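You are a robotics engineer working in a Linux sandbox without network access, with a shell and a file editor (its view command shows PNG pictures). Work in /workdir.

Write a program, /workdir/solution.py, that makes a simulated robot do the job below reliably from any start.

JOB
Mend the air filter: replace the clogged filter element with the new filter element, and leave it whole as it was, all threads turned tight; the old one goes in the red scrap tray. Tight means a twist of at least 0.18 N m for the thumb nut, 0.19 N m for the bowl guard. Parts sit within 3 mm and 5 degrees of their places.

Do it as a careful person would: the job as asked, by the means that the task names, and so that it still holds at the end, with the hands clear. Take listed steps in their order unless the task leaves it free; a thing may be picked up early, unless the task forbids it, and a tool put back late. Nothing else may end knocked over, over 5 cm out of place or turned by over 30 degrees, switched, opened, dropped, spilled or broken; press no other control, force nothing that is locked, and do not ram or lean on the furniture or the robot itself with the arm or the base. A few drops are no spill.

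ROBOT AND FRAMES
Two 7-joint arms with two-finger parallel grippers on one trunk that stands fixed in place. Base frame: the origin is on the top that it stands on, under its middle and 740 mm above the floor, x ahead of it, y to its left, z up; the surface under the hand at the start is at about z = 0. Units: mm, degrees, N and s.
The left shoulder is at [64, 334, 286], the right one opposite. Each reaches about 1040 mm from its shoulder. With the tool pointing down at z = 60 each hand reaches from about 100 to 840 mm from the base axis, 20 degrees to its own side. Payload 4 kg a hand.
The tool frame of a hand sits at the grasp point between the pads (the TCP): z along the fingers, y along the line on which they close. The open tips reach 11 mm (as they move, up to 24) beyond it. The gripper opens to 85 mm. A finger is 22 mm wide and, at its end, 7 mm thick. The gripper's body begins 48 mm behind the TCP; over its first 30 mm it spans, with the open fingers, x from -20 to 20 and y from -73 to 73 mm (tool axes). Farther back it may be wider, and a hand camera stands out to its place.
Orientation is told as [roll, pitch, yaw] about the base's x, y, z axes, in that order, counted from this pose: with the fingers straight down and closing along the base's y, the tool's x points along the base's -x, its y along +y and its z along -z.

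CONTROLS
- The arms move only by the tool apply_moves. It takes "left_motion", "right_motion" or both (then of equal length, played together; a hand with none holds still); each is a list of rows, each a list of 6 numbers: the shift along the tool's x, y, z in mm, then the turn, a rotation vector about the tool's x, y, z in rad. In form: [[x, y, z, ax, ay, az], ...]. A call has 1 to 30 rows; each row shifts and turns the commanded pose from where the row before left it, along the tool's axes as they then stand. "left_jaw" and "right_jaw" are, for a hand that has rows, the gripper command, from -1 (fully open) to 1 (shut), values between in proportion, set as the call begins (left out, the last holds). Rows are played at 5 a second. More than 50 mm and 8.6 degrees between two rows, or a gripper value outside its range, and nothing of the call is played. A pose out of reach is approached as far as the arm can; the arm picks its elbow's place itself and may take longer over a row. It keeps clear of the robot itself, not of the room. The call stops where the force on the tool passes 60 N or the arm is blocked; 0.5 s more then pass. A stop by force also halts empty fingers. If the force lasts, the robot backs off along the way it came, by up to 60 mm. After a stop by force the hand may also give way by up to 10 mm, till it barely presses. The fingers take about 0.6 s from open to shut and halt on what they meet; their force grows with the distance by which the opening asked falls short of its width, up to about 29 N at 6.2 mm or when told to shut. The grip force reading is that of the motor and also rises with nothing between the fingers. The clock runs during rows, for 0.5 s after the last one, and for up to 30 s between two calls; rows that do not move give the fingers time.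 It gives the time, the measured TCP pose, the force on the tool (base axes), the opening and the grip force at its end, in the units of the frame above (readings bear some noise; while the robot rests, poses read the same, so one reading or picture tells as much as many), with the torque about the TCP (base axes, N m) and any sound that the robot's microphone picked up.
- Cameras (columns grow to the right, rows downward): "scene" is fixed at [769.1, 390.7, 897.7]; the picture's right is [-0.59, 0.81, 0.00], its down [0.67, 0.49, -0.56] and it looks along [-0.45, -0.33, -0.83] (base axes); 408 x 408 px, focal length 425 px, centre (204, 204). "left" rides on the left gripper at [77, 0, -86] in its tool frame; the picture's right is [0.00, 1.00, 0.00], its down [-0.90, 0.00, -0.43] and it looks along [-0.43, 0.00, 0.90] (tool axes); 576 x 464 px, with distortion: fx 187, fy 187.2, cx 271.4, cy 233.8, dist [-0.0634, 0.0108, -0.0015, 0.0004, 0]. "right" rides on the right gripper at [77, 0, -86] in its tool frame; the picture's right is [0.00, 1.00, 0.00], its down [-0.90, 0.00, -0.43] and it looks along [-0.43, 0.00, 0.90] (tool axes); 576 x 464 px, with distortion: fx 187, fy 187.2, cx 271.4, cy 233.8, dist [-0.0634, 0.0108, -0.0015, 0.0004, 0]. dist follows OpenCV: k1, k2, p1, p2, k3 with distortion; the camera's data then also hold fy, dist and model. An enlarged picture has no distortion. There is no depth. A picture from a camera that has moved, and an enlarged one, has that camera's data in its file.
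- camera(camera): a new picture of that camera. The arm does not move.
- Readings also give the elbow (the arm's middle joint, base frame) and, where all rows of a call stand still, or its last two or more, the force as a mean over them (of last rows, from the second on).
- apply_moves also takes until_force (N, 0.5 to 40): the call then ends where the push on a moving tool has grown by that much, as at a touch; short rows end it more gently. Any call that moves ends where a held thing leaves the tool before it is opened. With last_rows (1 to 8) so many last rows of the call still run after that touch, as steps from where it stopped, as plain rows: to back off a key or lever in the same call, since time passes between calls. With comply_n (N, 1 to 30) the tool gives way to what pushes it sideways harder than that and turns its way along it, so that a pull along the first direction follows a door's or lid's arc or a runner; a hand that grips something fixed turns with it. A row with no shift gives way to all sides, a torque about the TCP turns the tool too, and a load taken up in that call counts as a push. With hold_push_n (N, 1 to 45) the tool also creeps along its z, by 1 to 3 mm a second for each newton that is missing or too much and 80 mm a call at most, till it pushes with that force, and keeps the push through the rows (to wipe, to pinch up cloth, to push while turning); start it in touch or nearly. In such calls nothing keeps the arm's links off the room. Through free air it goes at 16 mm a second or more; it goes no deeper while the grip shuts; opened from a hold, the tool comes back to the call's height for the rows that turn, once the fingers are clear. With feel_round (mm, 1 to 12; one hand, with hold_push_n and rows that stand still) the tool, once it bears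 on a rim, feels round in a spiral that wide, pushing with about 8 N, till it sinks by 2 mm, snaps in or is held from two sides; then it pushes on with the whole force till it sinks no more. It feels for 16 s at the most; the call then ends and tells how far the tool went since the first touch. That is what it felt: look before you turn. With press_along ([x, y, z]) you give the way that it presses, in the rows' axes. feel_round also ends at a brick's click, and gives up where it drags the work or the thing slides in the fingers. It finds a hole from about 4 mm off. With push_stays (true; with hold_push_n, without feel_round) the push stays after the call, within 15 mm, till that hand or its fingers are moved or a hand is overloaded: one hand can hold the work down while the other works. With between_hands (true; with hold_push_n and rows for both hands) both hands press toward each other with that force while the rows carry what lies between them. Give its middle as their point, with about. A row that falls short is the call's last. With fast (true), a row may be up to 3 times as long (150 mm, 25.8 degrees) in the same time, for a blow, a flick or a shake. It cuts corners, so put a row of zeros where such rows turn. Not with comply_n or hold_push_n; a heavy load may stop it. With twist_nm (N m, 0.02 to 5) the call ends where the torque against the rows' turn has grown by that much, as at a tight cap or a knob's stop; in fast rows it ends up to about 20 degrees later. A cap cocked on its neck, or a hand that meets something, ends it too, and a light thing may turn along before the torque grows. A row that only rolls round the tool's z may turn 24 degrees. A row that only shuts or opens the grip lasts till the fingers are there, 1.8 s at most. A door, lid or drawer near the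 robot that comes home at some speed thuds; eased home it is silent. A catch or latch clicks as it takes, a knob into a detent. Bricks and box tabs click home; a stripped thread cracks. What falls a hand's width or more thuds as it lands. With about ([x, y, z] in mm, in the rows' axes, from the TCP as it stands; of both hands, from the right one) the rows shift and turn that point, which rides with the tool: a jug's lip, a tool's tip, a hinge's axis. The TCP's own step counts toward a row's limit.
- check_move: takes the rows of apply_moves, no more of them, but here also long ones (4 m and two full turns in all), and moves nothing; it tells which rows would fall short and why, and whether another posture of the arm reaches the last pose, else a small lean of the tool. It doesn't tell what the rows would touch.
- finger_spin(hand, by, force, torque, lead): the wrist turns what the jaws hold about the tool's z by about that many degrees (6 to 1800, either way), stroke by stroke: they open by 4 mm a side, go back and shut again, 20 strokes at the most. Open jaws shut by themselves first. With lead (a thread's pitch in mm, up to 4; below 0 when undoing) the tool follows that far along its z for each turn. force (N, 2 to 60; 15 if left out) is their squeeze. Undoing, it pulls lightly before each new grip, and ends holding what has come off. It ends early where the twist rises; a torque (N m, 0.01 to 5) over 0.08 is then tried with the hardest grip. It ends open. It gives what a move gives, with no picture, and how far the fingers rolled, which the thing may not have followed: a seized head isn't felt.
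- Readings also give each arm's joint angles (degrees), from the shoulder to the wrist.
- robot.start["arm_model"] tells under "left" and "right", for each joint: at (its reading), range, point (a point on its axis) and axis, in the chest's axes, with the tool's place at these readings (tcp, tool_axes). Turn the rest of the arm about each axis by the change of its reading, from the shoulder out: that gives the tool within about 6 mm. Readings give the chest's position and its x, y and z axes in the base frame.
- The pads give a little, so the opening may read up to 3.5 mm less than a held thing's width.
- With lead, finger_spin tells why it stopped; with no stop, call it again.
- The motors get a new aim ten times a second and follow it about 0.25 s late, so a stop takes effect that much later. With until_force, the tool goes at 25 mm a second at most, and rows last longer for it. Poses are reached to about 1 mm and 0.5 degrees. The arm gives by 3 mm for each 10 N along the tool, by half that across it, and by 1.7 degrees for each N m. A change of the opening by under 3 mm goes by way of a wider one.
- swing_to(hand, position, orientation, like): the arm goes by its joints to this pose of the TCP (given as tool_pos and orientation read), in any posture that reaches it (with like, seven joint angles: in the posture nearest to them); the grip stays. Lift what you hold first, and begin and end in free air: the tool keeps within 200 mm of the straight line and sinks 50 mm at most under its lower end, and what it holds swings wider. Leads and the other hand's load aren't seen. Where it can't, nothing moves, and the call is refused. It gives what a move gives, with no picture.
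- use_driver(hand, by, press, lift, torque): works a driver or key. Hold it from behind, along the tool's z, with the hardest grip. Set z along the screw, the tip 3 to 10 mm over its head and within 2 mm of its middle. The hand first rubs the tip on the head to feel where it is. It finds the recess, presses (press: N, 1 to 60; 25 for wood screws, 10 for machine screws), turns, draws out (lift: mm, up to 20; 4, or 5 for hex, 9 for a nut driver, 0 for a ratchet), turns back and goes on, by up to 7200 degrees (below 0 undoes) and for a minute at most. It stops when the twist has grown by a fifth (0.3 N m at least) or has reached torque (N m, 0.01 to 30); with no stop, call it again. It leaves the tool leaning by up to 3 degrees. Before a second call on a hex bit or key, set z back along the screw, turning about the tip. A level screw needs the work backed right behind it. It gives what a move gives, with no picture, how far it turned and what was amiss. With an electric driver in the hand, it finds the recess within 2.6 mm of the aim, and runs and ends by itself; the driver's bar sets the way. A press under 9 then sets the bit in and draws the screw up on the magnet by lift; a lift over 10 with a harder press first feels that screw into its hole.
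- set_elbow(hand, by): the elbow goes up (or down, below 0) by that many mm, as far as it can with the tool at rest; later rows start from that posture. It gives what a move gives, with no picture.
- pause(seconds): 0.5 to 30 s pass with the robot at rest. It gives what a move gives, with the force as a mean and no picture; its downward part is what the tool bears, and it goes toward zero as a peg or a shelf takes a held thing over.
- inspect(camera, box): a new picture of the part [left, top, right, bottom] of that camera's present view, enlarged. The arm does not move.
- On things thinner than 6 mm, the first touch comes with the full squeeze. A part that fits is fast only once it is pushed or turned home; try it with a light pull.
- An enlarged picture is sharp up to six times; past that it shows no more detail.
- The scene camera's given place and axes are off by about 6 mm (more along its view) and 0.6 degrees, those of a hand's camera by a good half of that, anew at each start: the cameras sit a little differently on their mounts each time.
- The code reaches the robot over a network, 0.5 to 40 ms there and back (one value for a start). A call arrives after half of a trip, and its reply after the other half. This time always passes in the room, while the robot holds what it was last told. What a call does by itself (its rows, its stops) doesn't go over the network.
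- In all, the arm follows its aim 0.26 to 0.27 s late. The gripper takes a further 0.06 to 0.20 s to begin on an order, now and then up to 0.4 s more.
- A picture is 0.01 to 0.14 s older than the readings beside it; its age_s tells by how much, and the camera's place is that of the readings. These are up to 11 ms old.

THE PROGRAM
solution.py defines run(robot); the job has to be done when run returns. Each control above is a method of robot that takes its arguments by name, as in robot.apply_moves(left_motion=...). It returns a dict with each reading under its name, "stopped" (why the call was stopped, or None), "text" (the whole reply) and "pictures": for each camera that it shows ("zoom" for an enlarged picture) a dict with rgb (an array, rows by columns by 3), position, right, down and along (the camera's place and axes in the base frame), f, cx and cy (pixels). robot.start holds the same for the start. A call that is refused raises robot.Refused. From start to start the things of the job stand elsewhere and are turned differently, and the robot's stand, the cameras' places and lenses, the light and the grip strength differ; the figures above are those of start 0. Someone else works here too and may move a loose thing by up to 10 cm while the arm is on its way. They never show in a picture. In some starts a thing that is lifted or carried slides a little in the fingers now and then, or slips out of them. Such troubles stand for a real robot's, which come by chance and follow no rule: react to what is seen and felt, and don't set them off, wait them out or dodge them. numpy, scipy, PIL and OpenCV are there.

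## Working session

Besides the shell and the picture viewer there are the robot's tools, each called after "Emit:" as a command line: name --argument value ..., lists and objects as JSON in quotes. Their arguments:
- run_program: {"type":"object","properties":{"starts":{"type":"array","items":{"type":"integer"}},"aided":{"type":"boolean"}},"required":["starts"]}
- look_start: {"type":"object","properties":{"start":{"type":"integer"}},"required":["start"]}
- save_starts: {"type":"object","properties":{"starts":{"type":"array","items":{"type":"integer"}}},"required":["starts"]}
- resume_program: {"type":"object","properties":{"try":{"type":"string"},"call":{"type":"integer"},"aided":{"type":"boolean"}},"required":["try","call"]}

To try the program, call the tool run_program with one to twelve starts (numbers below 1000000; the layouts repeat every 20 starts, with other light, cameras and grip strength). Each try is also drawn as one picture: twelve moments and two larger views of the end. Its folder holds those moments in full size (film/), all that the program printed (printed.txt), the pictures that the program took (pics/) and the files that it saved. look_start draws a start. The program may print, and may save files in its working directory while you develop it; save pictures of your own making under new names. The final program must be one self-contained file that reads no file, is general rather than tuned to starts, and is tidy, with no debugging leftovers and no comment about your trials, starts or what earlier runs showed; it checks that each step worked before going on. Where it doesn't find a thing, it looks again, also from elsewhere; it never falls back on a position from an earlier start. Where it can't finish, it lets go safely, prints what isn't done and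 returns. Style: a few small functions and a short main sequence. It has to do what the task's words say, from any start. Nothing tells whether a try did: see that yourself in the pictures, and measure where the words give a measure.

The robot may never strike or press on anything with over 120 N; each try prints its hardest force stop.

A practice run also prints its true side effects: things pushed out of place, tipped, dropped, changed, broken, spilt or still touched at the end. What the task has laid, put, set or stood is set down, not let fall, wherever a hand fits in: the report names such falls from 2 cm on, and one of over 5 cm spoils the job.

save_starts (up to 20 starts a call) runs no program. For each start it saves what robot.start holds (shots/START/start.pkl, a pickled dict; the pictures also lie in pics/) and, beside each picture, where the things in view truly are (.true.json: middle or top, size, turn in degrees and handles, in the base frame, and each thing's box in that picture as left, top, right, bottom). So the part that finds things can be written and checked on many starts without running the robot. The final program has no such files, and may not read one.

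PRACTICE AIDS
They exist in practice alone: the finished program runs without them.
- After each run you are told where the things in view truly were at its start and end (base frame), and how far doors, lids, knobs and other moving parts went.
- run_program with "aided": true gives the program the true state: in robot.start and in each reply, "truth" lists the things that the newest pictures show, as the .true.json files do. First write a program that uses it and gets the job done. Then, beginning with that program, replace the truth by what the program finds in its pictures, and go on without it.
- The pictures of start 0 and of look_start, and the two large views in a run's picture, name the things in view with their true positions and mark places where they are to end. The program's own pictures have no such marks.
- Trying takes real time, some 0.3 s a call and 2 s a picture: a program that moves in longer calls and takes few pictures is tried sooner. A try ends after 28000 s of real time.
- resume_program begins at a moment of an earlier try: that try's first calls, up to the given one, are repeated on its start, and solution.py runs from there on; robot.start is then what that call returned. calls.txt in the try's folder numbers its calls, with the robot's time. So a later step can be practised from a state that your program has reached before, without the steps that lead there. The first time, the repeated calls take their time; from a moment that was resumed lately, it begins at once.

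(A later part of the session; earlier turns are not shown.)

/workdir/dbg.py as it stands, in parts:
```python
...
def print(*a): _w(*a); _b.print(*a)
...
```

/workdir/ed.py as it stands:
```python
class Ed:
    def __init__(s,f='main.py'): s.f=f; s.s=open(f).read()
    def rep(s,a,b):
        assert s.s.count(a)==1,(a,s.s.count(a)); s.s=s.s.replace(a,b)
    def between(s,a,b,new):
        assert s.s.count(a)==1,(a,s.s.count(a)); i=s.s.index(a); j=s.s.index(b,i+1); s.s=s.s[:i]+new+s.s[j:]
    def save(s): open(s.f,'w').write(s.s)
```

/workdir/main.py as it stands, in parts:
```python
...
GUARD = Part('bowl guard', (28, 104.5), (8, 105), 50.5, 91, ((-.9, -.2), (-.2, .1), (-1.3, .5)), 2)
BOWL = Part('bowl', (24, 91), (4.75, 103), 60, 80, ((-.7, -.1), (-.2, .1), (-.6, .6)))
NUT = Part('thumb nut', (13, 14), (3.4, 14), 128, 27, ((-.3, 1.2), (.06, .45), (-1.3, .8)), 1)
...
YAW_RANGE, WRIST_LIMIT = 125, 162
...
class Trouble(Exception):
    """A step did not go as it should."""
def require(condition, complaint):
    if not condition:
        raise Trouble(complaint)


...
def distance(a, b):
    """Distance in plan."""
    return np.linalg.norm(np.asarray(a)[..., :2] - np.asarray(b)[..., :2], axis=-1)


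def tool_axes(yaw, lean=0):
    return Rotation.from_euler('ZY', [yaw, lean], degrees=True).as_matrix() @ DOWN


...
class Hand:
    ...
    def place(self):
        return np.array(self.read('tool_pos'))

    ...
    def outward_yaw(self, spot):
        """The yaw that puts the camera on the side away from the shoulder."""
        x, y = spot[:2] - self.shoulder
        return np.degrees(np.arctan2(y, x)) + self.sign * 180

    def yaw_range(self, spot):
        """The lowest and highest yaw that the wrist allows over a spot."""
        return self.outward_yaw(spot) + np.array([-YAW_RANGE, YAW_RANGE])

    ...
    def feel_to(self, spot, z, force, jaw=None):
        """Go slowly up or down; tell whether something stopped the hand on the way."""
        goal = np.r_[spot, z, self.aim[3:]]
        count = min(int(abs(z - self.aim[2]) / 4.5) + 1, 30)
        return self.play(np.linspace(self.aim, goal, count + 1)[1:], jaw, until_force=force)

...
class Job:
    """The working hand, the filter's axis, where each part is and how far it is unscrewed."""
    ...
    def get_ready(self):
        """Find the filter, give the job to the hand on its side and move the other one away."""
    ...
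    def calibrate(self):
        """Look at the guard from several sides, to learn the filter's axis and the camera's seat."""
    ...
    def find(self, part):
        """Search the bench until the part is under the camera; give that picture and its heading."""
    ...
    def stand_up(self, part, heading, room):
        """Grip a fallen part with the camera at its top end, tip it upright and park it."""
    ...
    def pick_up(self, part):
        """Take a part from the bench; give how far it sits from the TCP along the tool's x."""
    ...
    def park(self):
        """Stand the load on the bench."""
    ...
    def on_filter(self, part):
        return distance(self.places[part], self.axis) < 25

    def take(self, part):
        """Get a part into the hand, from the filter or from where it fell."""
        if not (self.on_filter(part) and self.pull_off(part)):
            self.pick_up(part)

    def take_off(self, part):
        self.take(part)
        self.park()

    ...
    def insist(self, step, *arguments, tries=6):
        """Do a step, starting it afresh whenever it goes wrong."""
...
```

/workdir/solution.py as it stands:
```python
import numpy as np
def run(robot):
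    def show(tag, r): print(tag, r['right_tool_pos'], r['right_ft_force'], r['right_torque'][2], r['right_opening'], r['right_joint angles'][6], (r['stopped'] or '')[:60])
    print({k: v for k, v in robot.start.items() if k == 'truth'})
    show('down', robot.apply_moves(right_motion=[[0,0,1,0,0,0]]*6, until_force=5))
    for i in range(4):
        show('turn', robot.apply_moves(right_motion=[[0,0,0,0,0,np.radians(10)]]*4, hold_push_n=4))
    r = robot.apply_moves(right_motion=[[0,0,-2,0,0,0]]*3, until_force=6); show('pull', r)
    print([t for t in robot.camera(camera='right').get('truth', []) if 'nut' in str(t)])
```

Emit:
resume_program --try "032_start90" --call 152 --aided true

```text
start 90: the program ran to its end; ended at 354 s after 7 calls; force stops 0; side effects: af nut is still touched; picture: runs/033_start90/film.png
truly, at the start (base frame, mm): swirl ring middle [390.0, -85.0, 71.0], turned 0.0 degrees; new filter element middle [247.0, -148.0, 20.0], turned -114.0 degrees; clear filter bowl middle [390.0, -85.0, 112.0], turned 0.0 degrees; bowl guard middle [390.0, -85.0, 103.0], turned 0.0 degrees; clogged filter element middle [390.0, -85.0, 96.0], turned 0.0 degrees; scrap top [625.0, -85.0, 4.0], turned 0.0 degrees; air filter leaflet middle [473.0, 140.0, 133.0], turned 8.0 degrees
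truly, at the end (base frame, mm): swirl ring middle [390.0, -85.0, 71.0], turned 0.0 degrees; new filter element middle [247.0, -148.0, 20.0], turned -114.0 degrees; baffle disc middle [390.0, -85.0, 122.0], turned 0.0 degrees; clear filter bowl middle [460.0, -226.0, 52.0], turned -14.0 degrees; thumb nut middle [383.0, -91.0, 152.0], turned -152.0 degrees; bowl guard middle [329.0, -224.0, 52.0], turned -146.0 degrees; clogged filter element middle [390.0, -85.0, 96.0], turned 0.0 degrees; scrap top [625.0, -85.0, 4.0], turned 0.0 degrees; air filter leaflet middle [473.0, 140.0, 133.0], turned 8.0 degrees; red scrap tray middle [625.0, -85.0, 18.0], turned 0.0 degrees
{'truth': [{'name': 'swirl ring', 'centre': [390.0, -85.0, 71.0], 'size': [36.0, 36.0, 10.0], 'yaw': 0.0, 'tilt': 0, 'foot_top_z': [66.0, 76.0]}, {'name': 'new filter element', 'centre': [247.0, -148.0, 20.0], 'size': [30.0, 30.0, 40.0], 'yaw': -114.0, 'tilt': 0, 'foot_top_z': [0.0, 40.0]}, {'name': 'clear filter bowl', 'centre': [460.0, -226.0, 52.0], 'size': [48.0, 48.0, 103.0], 'yaw': -14.0, 'tilt': 0, 'foot_top_z': [0.0, 103.0]}, {'name': 'bowl guard', 'centre': [329.0, -224.0, 52.0], 'size': [56.0, 56.0, 105.0], 'yaw': -146.0, 'tilt': 0, 'foot_top_z': [0.0, 105.0]}, {'name': 'clogged filter element', 'centre': [390.0, -85.0, 96.0], 'size': [30.0, 30.0, 40.0], 'yaw': 0.0, 'tilt': 0, 'foot_top_z': [76.0, 116.0]}, {'name': 'scrap', 'top': [625.0, -85.0, 4.0], 'size': [104.0, 124.0], 'yaw': 0.0}, {'name': 'air filter leaflet', 'centre': [473.0, 140.0, 133.0], 'size': [420.0, 193.0, 265.0], 'yaw': 8.0, 'tilt': 0, 'foot_top_z': [0.0, 265.0]}, {'name': 'red scrap tray', 'centre': [625.0, -85.0, 18.0], 'size': [110.0, 130.0, 35.0], 'yaw': 0.0, 'tilt': 0, 'foot_top_z': [0.0, 35.0]}]}
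down [390.2, -85.4, 166.9] [0.3, 0.2, 1.6] 0.0 27.4 -21.0 stopped in row 5 (right hand): the force on the tool changed
turn [390.9, -85.8, 166.6] [-0.3, -0.1, 4.1] 0.02 27.4 -56.4 
turn [390.8, -85.9, 166.6] [-0.9, 0.2, 3.3] 0.02 27.4 -91.7 
turn [391.1, -85.9, 166.6] [0.1, -0.6, 5.7] -0.02 27.4 -126.1 
turn [391.0, -85.5, 166.7] [-1.2, 0.4, 3.9] -0.01 27.4 -160.6 
pull [389.9, -86.2, 171.5] [1.2, 0.2, -1.2] 0.0 27.4 -161.0 
[{'name': 'thumb nut', 'centre': [383.0, -91.0, 152.0], 'size': [27.0, 27.0, 14.0], 'yaw': -152.0, 'tilt': 178, 'foot_top_z': [144.0, 159.0]}]
```

```bash
cd /workdir; cat > /tmp/e1.py <<'E'
import sys; sys.path.insert(0,'/workdir')
from ed import Ed
e=Ed()
e.between('    def stand_up(self, part, heading, room):','            end = middle + along','''    def stand_up(self, part, facings):
        """Grip a fallen part at the first of these yaws that has the camera at its top end,
        tip it upright and park it."""
        hand, middle, (radius, length) = self.hand, self.places[part], part.rim
        for facing in facings:
            yaw = np.clip(facing, *hand.yaw_range(middle, WRIST_LIMIT))
            along = tool_axes(facing)[:2, 0]
''')
e.between('    def make_ready(self, part):','    def pick_up(self, part):','''    def turn_over(self, part):
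        """Set a flat load on its edge, then tip it further the same way round."""
        self.hand.standing_lean = 78
        self.park()
        self.find(part)
        self.stand_up(part, [self.hand.sign * 90])

    def make_ready(self, part):
        """Find a part, move taller parts away from it and stand it up; give the room round it."""
        for _ in range(4):
            view, heading = self.find(part)
            spot = self.places[part]
            room, outward = self.room(view, spot, 150, part), self.hand.outward_yaw(spot)
            near = [tall for tall in (GUARD, BOWL) if tall.rim[1] > part.rim[1]
                    and not self.on_filter(tall) and distance(self.places[tall], spot) < 100]
            if near:
                self.take_off(near[0])
            elif heading is not None:
                facings = outward + (heading - outward + np.array([0, 180])) % 360 - 180
                self.stand_up(part, sorted(facings, key=partial(self.crowding, room, spot)))
            else:
                return room
        raise Trouble(f'the {part.name} does not stand free')

''')
e.rep('''from itertools import product
''','''from functools import partial
from itertools import product
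''')
e.rep('''    def yaw_range(self, spot):
        """The lowest and highest yaw that the wrist allows over a spot."""
        return self.outward_yaw(spot) + np.array([-YAW_RANGE, YAW_RANGE])''','''    def yaw_range(self, spot, roll=YAW_RANGE):
        """The lowest and highest yaw that the wrist allows over a spot."""
        return self.outward_yaw(spot) + np.array([-roll, roll])''')
e.rep('''        hand.feel_to(spot, rest - 6, 5)
''','''        hand.feel_to(spot, rest - 6, 5)
        if part is NUT and hand.place[2] < rest - 4:  # both faces look alike, but only one catches
            hand.feel_to(spot, above, 10)
            self.turn_over(part)
            raise Trouble(f'the {part.name} slid over its thread and was turned over')
''')
e.rep('tries=6','tries=8')
e.rep('''"""Look at the guard from several sides, to learn the filter's axis and the camera's seat."""''','''"""Look at the guard from several sides to learn the filter's axis and the camera's seat."""''')
e.rep('''"""Search the bench until the part is under the camera; give that picture and its heading."""''','''"""Search until the part is under the camera; give that picture and the part's heading."""''')
e.rep('''        require(not hand.feel_to(self.axis, z + 1, 6), f'something is in the way to the {part.name}')''','''        require(not hand.feel_to(self.axis, z + 1, 6), f'the way to the {part.name} is barred')''')
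e.rep('''f'something is in the way to the {part.name}')''','''f'the way to the {part.name} is barred')''')
e.save()
E
python3 /tmp/e1.py; awk 'length>100{print FILENAME": "FNR": "length}' main.py
cat > lay3.py <<'E'


def flip(job, part):
    job.take(part)
    job.turn_over(part)
    print('flipped', part.name, [t['tilt'] for t in job.robot.camera(camera=job.hand.side).get('truth', []) if t['name'] == 'thumb nut'])

def run(robot):
    job = Job(robot); job.robot = robot
    job.get_ready(); job.calibrate()
    try:
        for step, *args in [(job.take_off, GUARD), (job.take_off, BOWL), (flip, job, NUT), (job.put_on, NUT)]:
            job.insist(step, *args, tries=4)
        print('done')
    except Trouble as t: print('FAILED', t)
E
cat main.py lay3.py dbg.py > solution.py
```

```text
(no output)
```

Emit:
run_program --starts '[82,90,87,91]' --aided true

```text
start 82: the program ran to its end; ended at 666 s after 300 calls; force stops 0; side effects: none; picture: runs/034_start82/film.png
truly, at the start (base frame, mm): swirl ring middle [460.0, 85.0, 71.0], turned 180.0 degrees; new filter element middle [753.0, 27.0, 20.0], turned -36.0 degrees; clear filter bowl middle [460.0, 85.0, 112.0], turned 180.0 degrees; bowl guard middle [460.0, 85.0, 103.0], turned 180.0 degrees; clogged filter element middle [460.0, 85.0, 96.0], turned 180.0 degrees; scrap top [225.0, 85.0, 4.0], turned 180.0 degrees; air filter leaflet middle [471.0, -215.0, 133.0], turned 164.0 degrees; red scrap tray middle [225.0, 85.0, 18.0], turned 180.0 degrees
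truly, at the end (base frame, mm): swirl ring middle [460.0, 85.0, 71.0], turned 180.0 degrees; new filter element middle [753.0, 27.0, 20.0], turned -36.0 degrees; baffle disc middle [460.0, 85.0, 122.0], turned 180.0 degrees; clear filter bowl middle [390.0, 224.0, 52.0], turned -156.0 degrees; thumb nut middle [460.0, 85.0, 135.0], turned -158.0 degrees; bowl guard middle [520.0, 225.0, 52.0], turned -130.0 degrees; clogged filter element middle [460.0, 85.0, 96.0], turned -180.0 degrees; scrap top [225.0, 85.0, 4.0], turned 180.0 degrees; red scrap tray middle [225.0, 85.0, 18.0], turned 180.0 degrees; air filter leaflet middle [471.0, -215.0, 133.0], turned 164.0 degrees
flipped thumb nut [180]
Trouble: the thumb nut does not go down to its place.
Trouble: the top of the fallen thumb nut is not to be made out.
done

start 90: the program crashed; ended at 42 s after 19 calls; force stops 0; side effects: none; picture: runs/034_start90/film.png
truly, at the start (base frame, mm): swirl ring middle [390.0, -85.0, 71.0], turned 0.0 degrees; new filter element middle [247.0, -148.0, 20.0], turned -114.0 degrees; clear filter bowl middle [390.0, -85.0, 112.0], turned 0.0 degrees; bowl guard middle [390.0, -85.0, 103.0], turned 0.0 degrees; clogged filter element middle [390.0, -85.0, 96.0], turned 0.0 degrees; scrap top [625.0, -85.0, 4.0], turned 0.0 degrees; air filter leaflet middle [473.0, 140.0, 133.0], turned 8.0 degrees
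truly, at the end (base frame, mm): swirl ring middle [390.0, -85.0, 71.0], turned 0.0 degrees; new filter element middle [247.0, -148.0, 20.0], turned -114.0 degrees; clear filter bowl middle [390.0, -85.0, 112.0], turned 0.0 degrees; thumb nut middle [390.0, -85.0, 135.0], turned 0.0 degrees; bowl guard middle [390.0, -85.0, 103.0], turned 0.0 degrees; clogged filter element middle [390.0, -85.0, 96.0], turned 0.0 degrees; scrap top [625.0, -85.0, 4.0], turned 0.0 degrees; air filter leaflet middle [473.0, 140.0, 133.0], turned 8.0 degrees; red scrap tray middle [625.0, -85.0, 18.0], turned 0.0 degrees
Traceback (most recent call last):
  File "solution.py", line 890, in run
    def run(robot): _run(_Proxy(robot))
                    ~~~~^^^^^^^^^^^^^^^
  File "solution.py", line 850, in run
    job.get_ready(); job.calibrate()
                     ~~~~~~~~~~~~~^^
  File "solution.py", line 495, in calibrate
    sightings = [take_in(View(view.picture, hand.mount), 3, 0.15) for view, _ in sightings]
                 ~~~~~~~^^^^^^^^^^^^^^^^^^^^^^^^^^^^^^^^^^^^^^^^^
  File "solution.py", line 486, in take_in
    require(score > 0.35, 'the top of the guard is not to be made out')
    ~~~~~~~^^^^^^^^^^^^^^^^^^^^^^^^^^^^^^^^^^^^^^^^^^^^^^^^^^^^^^^^^^^^
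  File "solution.py", line 48, in require
    raise Trouble(complaint)
<run_path>.Trouble: the top of the guard is not to be made out

start 87: the program ran to its end; ended at 583 s after 239 calls; force stops 0; side effects: none; picture: runs/034_start87/film.png
truly, at the start (base frame, mm): new filter element middle [502.0, -1.0, 20.0], turned -58.0 degrees; clear filter bowl middle [410.0, 85.0, 112.0], turned 180.0 degrees; bowl guard middle [410.0, 85.0, 103.0], turned 180.0 degrees; scrap top [175.0, 85.0, 4.0], turned 180.0 degrees; air filter leaflet middle [427.0, -215.0, 133.0], turned 171.0 degrees
truly, at the end (base frame, mm): swirl ring middle [410.0, 85.0, 71.0], turned 180.0 degrees; new filter element middle [502.0, -1.0, 20.0], turned -58.0 degrees; baffle disc middle [410.0, 85.0, 122.0], turned -180.0 degrees; clear filter bowl middle [480.0, 225.0, 52.0], turned 144.0 degrees; thumb nut middle [630.0, 90.0, 7.0], turned -171.0 degrees; bowl guard middle [359.0, 224.0, 52.0], turned -109.0 degrees; clogged filter element middle [410.0, 85.0, 96.0], turned -180.0 degrees; scrap top [175.0, 85.0, 4.0], turned 180.0 degrees; air filter leaflet middle [427.0, -215.0, 133.0], turned 171.0 degrees
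Trouble: the top of the fallen thumb nut is not to be made out.
Trouble: the top of the fallen thumb nut is not to be made out.
Trouble: the top of the fallen thumb nut is not to be made out.
Trouble: the top of the fallen thumb nut is not to be made out.
FAILED the top of the fallen thumb nut is not to be made out

start 91: the program ran to its end; ended at 643 s after 258 calls; force stops 0; side effects: none; picture: runs/034_start91/film.png
truly, at the start (base frame, mm): new filter element middle [248.0, -207.0, 20.0], turned -176.0 degrees; clear filter bowl middle [390.0, -85.0, 112.0], turned 0.0 degrees; bowl guard middle [390.0, -85.0, 103.0], turned 0.0 degrees; clogged filter element middle [390.0, -85.0, 96.0], turned 0.0 degrees; scrap top [625.0, -85.0, 4.0], turned 0.0 degrees; air filter leaflet middle [462.0, 174.0, 133.0], turned 12.0 degrees
truly, at the end (base frame, mm): swirl ring middle [390.0, -85.0, 71.0], turned 0.0 degrees; new filter element middle [248.0, -207.0, 20.0], turned -176.0 degrees; baffle disc middle [390.0, -85.0, 122.0], turned 0.0 degrees; clear filter bowl middle [230.0, -95.0, 52.0], turned -149.0 degrees; thumb nut middle [627.0, -239.0, 7.0], turned 177.0 degrees; bowl guard middle [461.0, -226.0, 52.0], turned 169.0 degrees; clogged filter element middle [390.0, -85.0, 96.0], turned 0.0 degrees; scrap top [625.0, -85.0, 4.0], turned 0.0 degrees; red scrap tray middle [625.0, -85.0, 18.0], turned 0.0 degrees; air filter leaflet middle [462.0, 174.0, 133.0], turned 12.0 degrees
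Trouble: the top of the fallen thumb nut is not to be made out.
Trouble: the top of the fallen thumb nut is not to be made out.
Trouble: the top of the fallen thumb nut is not to be made out.
Trouble: the top of the fallen thumb nut is not to be made out.
FAILED the top of the fallen thumb nut is not to be made out
```

```bash
cd /workdir; grep "> sight\|fit_mount" runs/034_start90/log.txt | cut -c1-150; echo; grep "> sight\|fit_mount" runs/032_start90/log.txt | head -16 | tail -7| cut -c1-150; for s in 82 87 91; do echo == $s; grep -A1 "turn_over/park/set_down/feel_to\|turn_over/find/zoom\|sight_end" runs/034_start$s/log.txt | grep -v "^--\|rise_to\|swing_to"| cut -c1-175 | head -13; done; grep -B6 "not go down" runs/034_start82/log.txt | cut -c1-200
```

```text
   > sight ['bowl guard'] [0.41, [390.38, -87.21]]
   > fit_mount [] [[0.0, 0.0, 0.0, -0.0, -0.0, -0.0], [390.35, -87.22], 0.0]
   > sight ['bowl guard'] [0.43, [386.82, -83.2]]
   > fit_mount [] [[-2.11, 1.62, -0.05, -0.06, -0.1, -0.03], [387.5, -86.22], 0.01]
   > sight ['bowl guard'] [0.41, [391.76, -82.93]]
   > fit_mount [] [[-0.41, 4.25, -8.48, 0.25, -0.09, -0.15], [390.61, -85.77], 0.1]
   > sight ['bowl guard'] [0.51, [389.66, -86.16]]
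   > fit_mount [] [[-0.77, 4.38, -7.96, 0.25, -0.06, -0.06], [390.29, -85.9], 0.42]
   > sight ['bowl guard'] [0.46, [390.29, -85.54]]
   > fit_mount [] [[-0.72, 4.37, -7.62, 0.27, -0.08, -0.08], [390.27, -85.86], 0.42]
   > sight ['bowl guard'] [0.51, [390.0, -84.97]]
   > sight ['bowl guard'] [0.56, [390.11, -85.82]]
   > sight ['bowl guard'] [0.52, [390.6, -85.25]]
   > sight ['bowl guard'] [0.44, [389.94, -86.28]]
   > sight ['bowl guard'] [0.33, [390.28, -86.26]]

   > fit_mount [] [[-0.62, 4.52, -9.07, 0.3, -0.03, 0.34], [390.26, -85.76], 0.41]
   > sight ['bowl guard'] [0.59, [391.02, -85.34]]
   > sight ['bowl guard'] [0.68, [389.94, -85.42]]
   > sight ['bowl guard'] [0.58, [390.59, -85.41]]
   > sight ['bowl guard'] [0.53, [390.1, -86.27]]
   > sight ['bowl guard'] [0.43, [390.37, -85.6]]
   > fit_mount [] [[-0.53, 4.67, -7.86, 0.21, -0.07, 0.2], [390.18, -85.68], 0.23]
== 82
127 301.2 turn_over/park/set_down/feel_to 13 [670.6, 205.6, 34.3] e [0.6, 1.1, 22.3] [-0.1, 77.9, 89.8] j7 133.5 F [0.0, 0.4, 0.6] M -0.04 el 313.2 gf 40.1 op 26.8 the force o
128 302.3 turn_over/park/set_down/release 1 [669.8, 204.9, 34.4] e [-0.2, 0.4, 0.1] [-0.2, 77.9, 89.8] j7 133.7 F [-0.04, -0.13, -0.1] M 0.01 el 314.2 gf 0.0 op 49.5  
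134 inspect flip/turn_over/find/zoom real 393
   > pick_out ['thumb nut'] [0.41, [667.62, 189.67]]
   > sight_end ['thumb nut'] 0.4859559809932228
204 489.1 turn_over/park/set_down/feel_to 13 [670.3, 205.6, 33.9] e [0.3, 1.1, 21.9] [-0.6, 77.6, 89.4] j7 133.9 F [0.8, -0.2, 1.8] M 0.04 el 317.5 gf 40.0 op 26.4 the force o
205 490.1 turn_over/park/set_down/release 1 [670.5, 205.7, 34.2] e [0.5, 1.2, 0.3] [1.0, 77.7, 91.0] j7 133.5 F [-0.01, 0.24, 1.16] M -0.01 el 318.4 gf 0.0 op 49.6  
211 inspect put_on/lower_on/turn_over/find/zoom real 601
   > pick_out ['thumb nut'] [0.87, [663.5, 215.86]]
   > sight_end ['thumb nut'] 0.2843926357782292
Trouble: the top of the fallen thumb nut is not to be made out.
== 87
135 304.1 turn_over/park/set_down/feel_to 13 [629.5, 85.7, 34.7] e [-0.5, 1.1, 22.7] [1.1, 78.1, 90.9] j7 136.2 F [-1.3, -0.4, -0.4] M -0.02 el 319.7 gf 44.8 op 26.6 the force
136 305.3 turn_over/park/set_down/release 1 [629.5, 85.6, 34.7] e [-0.5, 1.0, 0.0] [1.1, 78.1, 90.9] j7 136.2 F [0.18, -0.1, -0.2] M -0.01 el 319.7 gf 0.0 op 49.5  
143 inspect flip/turn_over/find/zoom real 384
   > pick_out ['thumb nut'] [0.85, [628.48, 89.27]]
   > sight_end ['thumb nut'] 0.2709734967005507
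Trouble: the top of the fallen thumb nut is not to be made out.
166 386.9 turn_over/park/set_down/feel_to 13 [629.6, 85.3, 34.5] e [-0.4, 0.7, 22.5] [0.8, 77.8, 90.8] j7 136.1 F [0.3, -0.2, -0.9] M -0.01 el 321.9 gf 45.2 op 26.8 the force 
167 388.1 turn_over/park/set_down/release 1 [629.5, 85.3, 34.3] e [-0.5, 0.7, -0.2] [0.8, 77.9, 90.7] j7 136.1 F [-0.1, 0.12, 0.06] M 0.0 el 318.8 gf 0.1 op 49.8  
174 inspect flip/turn_over/find/zoom real 472
   > pick_out ['thumb nut'] [0.86, [628.74, 98.26]]
   > sight_end ['thumb nut'] 0.2769591223878092
Trouble: the top of the fallen thumb nut is not to be made out.
196 469.7 turn_over/park/set_down/feel_to 13 [630.0, 86.0, 34.1] e [0.0, 1.4, 22.1] [1.0, 77.8, 91.0] j7 136.1 F [-0.2, -0.1, 0.0] M 0.06 el 321.1 gf 44.7 op 27.2 the force on
== 91
130 314.3 turn_over/park/set_down/feel_to 13 [631.0, -226.0, 35.3] e [1.0, -1.3, 23.3] [0.5, 78.0, -89.5] j7 138.8 F [0.0, 0.1, -1.3] M 0.0 el 334.6 gf 41.5 op 27.2 the force 
131 315.4 turn_over/park/set_down/release 1 [630.9, -226.0, 35.0] e [0.9, -1.3, -0.3] [0.5, 78.0, -89.5] j7 138.8 F [0.16, 0.13, -0.17] M -0.04 el 334.6 gf 0.0 op 49.8  
137 inspect flip/turn_over/find/zoom real 388
   > pick_out ['thumb nut'] [0.85, [631.27, -230.74]]
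   > sight_end ['thumb nut'] 0.023785164111355693
Trouble: the top of the fallen thumb nut is not to be made out.
187 455.6 turn_over/park/set_down/feel_to 13 [631.2, -225.5, 34.7] e [1.2, -0.8, 22.7] [0.0, 78.0, -89.9] j7 138.6 F [0.8, 0.4, 0.7] M -0.01 el 333.1 gf 41.7 op 26.8 the force
188 456.7 turn_over/park/set_down/release 1 [631.3, -225.5, 34.7] e [1.3, -0.8, 0.0] [0.0, 78.0, -90.0] j7 138.5 F [0.07, 0.16, 0.14] M 0.01 el 333.1 gf 0.1 op 49.6  
194 inspect flip/turn_over/find/zoom real 532
   > pick_out ['thumb nut'] [0.84, [627.29, -231.77]]
   > sight_end ['thumb nut'] 0.27137499508565577
Trouble: the top of the fallen thumb nut is not to be made out.
217 535.3 turn_over/park/set_down/feel_to 13 [629.8, -224.8, 34.3] e [-0.2, -0.1, 22.3] [-0.4, 78.0, -90.4] j7 138.7 F [0.4, 0.5, 1.1] M 0.04 el 333.3 gf 41.6 op 27.1 the forc
167 405.4 swing_to put_on/lower_on/travel/swing [459.6, 84.7, 217.5] [0.1, 0.0, 164.6] [36.5, 26.1, 7.7, 89.8, -3.8, 64.4, -12.5] op 26.7 
168 inspect put_on/lower_on/load_offset/zoom real 487
   > sight ['thumb nut'] [0.8, [-0.41, -0.15]]
169 406.4 put_on/lower_on/rise_to 2 [460.5, 84.0, 175.1] e [0.7, -0.5, 0.1] [0.1, -0.1, 164.6] j7 -12.2 F [0.0, 0.4, -0.2] M -0.01 el 653.4 gf 39.9 op 26.7  
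170 407.1 put_on/lower_on/settle 1 [459.6, 84.9, 175.4] e [0.3, -0.0, 0.5] [0.1, -0.1, 164.6] j7 -12.1 F [0.3, -0.6, -0.6] M -0.02 el 654.9 gf 39.9 op 26.7  
171 409.0 put_on/lower_on/feel_to 5 [459.3, 85.0, 158.0] e [-0.5, 0.5, 3.0] [0.1, -0.1, 164.6] j7 -12.0 F [0.1, -0.5, 1.0] M 0.0 el 649.6 gf 39.7 op 26.7 the force on the tool changed by as much as wa
Trouble: the thumb nut does not go down to its place.
```

```bash
cd /workdir; grep -h "lower_on/feel_to" runs/02[27]_*/log.txt runs/031_*/log.txt | sed 's/.*feel_to [0-9]* \[[^,]*, [^,]*, \([0-9.]*\)\].*/\1/' | sort -n | awk '$1>150{printf "%s ",$1}'; echo; for d in runs/027_* runs/031_* runs/032_*; do echo ${d:5} $(grep "> sight" $d/log.txt | head -10 | sed 's/.*\] \[\([0-9.]*\),.*/\1/' | tr '\n' ' ') $(grep fit_mount $d/log.txt | tail -1 | cut -c19-); done; python3 - <<'E'
from PIL import Image
import glob
fs=sorted(glob.glob('runs/034_start90/pics/*_zoom.png'))[:5]
s=Image.new('RGB',(5*380,320))
for i,f in enumerate(fs):
    im=Image.open(f); im.thumbnail((380,320)); s.paste(im,(i*380,0))
s.save('v/cal.png')
E
```

```text
150.3 150.6 150.7 150.8 150.9 151.0 151.2 151.2 151.2 151.4 151.4 151.4 151.5 151.5 151.5 152.0 152.1 152.1 152.2 159.8 160.1 160.2 160.3 160.5 160.6 160.6 160.6 160.6 160.7 160.7 160.8 160.8 160.9 161.2 161.2 161.2 161.2 161.6 161.7 161.7 161.8 161.8 162.2 165.2 165.5 165.5 166.2 166.4 166.4 166.4 166.4 166.5 166.7 166.8 166.8 166.9 204.9 205.0 205.3 237.3 
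027_start41 0.53 0.65 0.69 0.7 0.65 0.53 0.71 0.74 0.73 0.69 [[4.21, -0.61, -3.06, 0.09, 0.22, -0.1], [409.46, 85.29], 0.3]
027_start55 0.4 0.4 0.51 0.64 0.51 0.46 0.49 0.61 0.56 0.39 [[-2.83, 0.11, -8.22, 0.38, 0.06, 0.2], [409.63, 84.55], 0.12]
027_start70 0.72 0.66 0.57 0.6 0.55 0.6 0.69 0.64 0.65 0.62 [[1.95, -0.25, 4.15, -0.12, -0.15, 0.1], [390.22, -85.21], 0.26]
027_start71 0.75 0.67 0.58 0.6 0.54 0.6 0.77 0.65 0.64 0.6 [[0.82, 0.42, 4.68, -0.17, 0.11, -0.14], [390.28, -84.88], 0.14]
027_start72 0.76 0.73 0.66 0.62 0.52 0.62 0.71 0.65 0.61 0.58 [[-2.28, -3.24, 0.98, 0.08, 0.04, 0.11], [390.42, -85.2], 0.1]
027_start74 0.67 0.77 0.65 0.64 0.58 0.64 0.78 0.67 0.69 0.65 [[-0.01, -1.31, -1.06, 0.09, 0.09, 0.01], [390.11, -85.19], 0.2]
027_start75 0.55 0.68 0.71 0.69 0.6 0.47 0.64 0.66 0.69 0.57 [[-0.51, -3.21, -0.02, 0.13, 0.06, 0.07], [410.3, 84.49], 0.18]
027_start76 0.8 0.72 0.65 0.66 0.51 0.72 0.75 0.62 0.67 0.56 [[3.31, -1.84, 1.38, 0.03, 0.02, -0.18], [389.76, -84.53], 0.05]
027_start77 0.63 0.66 0.63 0.6 0.6 0.63 0.73 0.73 0.67 0.66 [[0.21, 1.18, -2.07, 0.08, 0.06, 0.14], [390.08, -84.86], 0.11]
027_start78 0.74 0.59 0.59 0.65 0.56 0.62 0.65 0.67 0.67 0.65 [[2.27, -1.58, 3.72, -0.12, 0.07, -0.08], [389.8, -85.1], 0.16]
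027_start79 0.73 0.77 0.66 0.72 0.56 0.69 0.78 0.73 0.75 0.62 [[1.32, 0.05, -0.57, 0.05, -0.11, -0.22], [390.08, -84.94], 0.11]
027_start80 0.53 0.69 0.76 0.72 0.64 0.46 0.71 0.75 0.75 0.68 [[0.94, 2.12, 0.81, -0.17, 0.11, 0.35], [360.12, 85.33], 0.29]
031_start82 0.42 0.51 0.58 0.67 0.63 0.45 0.64 0.7 0.67 0.61 [[4.64, 3.19, -3.61, 0.07, 0.05, 0.11], [459.84, 84.54], 0.22]
031_start83 0.59 0.62 0.58 0.62 0.58 0.64 0.77 0.7 0.69 0.66 [[-0.01, 2.26, -3.07, 0.12, 0.02, 0.07], [389.76, -85.05], 0.28]
031_start84 0.67 0.7 0.62 0.58 0.46 0.56 0.64 0.61 0.54 0.43 [[2.31, -1.74, -0.14, 0.11, -0.13, -0.29], [389.63, -85.31], 0.15]
031_start85 0.53 0.59 0.51 0.61 0.54 0.57 0.71 0.65 0.61 0.51 [[-1.02, -0.08, -4.56, 0.2, -0.15, 0.11], [389.33, -85.57], 0.16]
031_start86 0.43 0.49 0.51 0.66 0.56 0.52 0.64 0.67 0.67 0.52 [[0.42, -1.13, -6.65, 0.31, 0.07, -0.1], [409.58, 84.76], 0.18]
031_start87 0.54 0.7 0.69 0.67 0.62 0.52 0.71 0.73 0.72 0.66 [[0.55, -3.45, -1.67, 0.2, 0.12, 0.08], [409.57, 84.65], 0.16]
031_start88 0.58 0.59 0.56 0.59 0.57 0.56 0.66 0.64 0.6 0.55 [[-0.42, 0.46, -3.07, 0.14, -0.12, -0.09], [390.4, -84.71], 0.3]
031_start89 0.62 0.6 0.65 0.57 0.56 0.63 0.63 0.73 0.62 0.61 [[0.27, 0.33, -1.13, 0.03, 0.14, 0.31], [389.46, -85.11], 0.09]
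032_start82 0.42 0.51 0.59 0.66 0.63 0.43 0.66 0.72 0.68 0.62 [[4.88, 2.93, -3.64, -0.0, -0.05, 0.13], [459.87, 84.63], 0.27]
032_start85 0.51 0.59 0.52 0.64 0.56 0.6 0.74 0.7 0.66 0.6 [[-0.36, -0.01, -5.07, 0.21, -0.4, -0.01], [389.36, -85.27], 0.37]
032_start87 0.55 0.71 0.68 0.67 0.6 0.53 0.68 0.68 0.68 0.58 [[0.98, -3.45, -1.29, 0.22, -0.06, 0.08], [409.65, 84.76], 0.14]
032_start90 0.38 0.43 0.39 0.55 0.52 0.59 0.68 0.58 0.53 0.43 [[-0.53, 4.67, -7.86, 0.21, -0.07, 0.2], [390.18, -85.68], 0.23]
```

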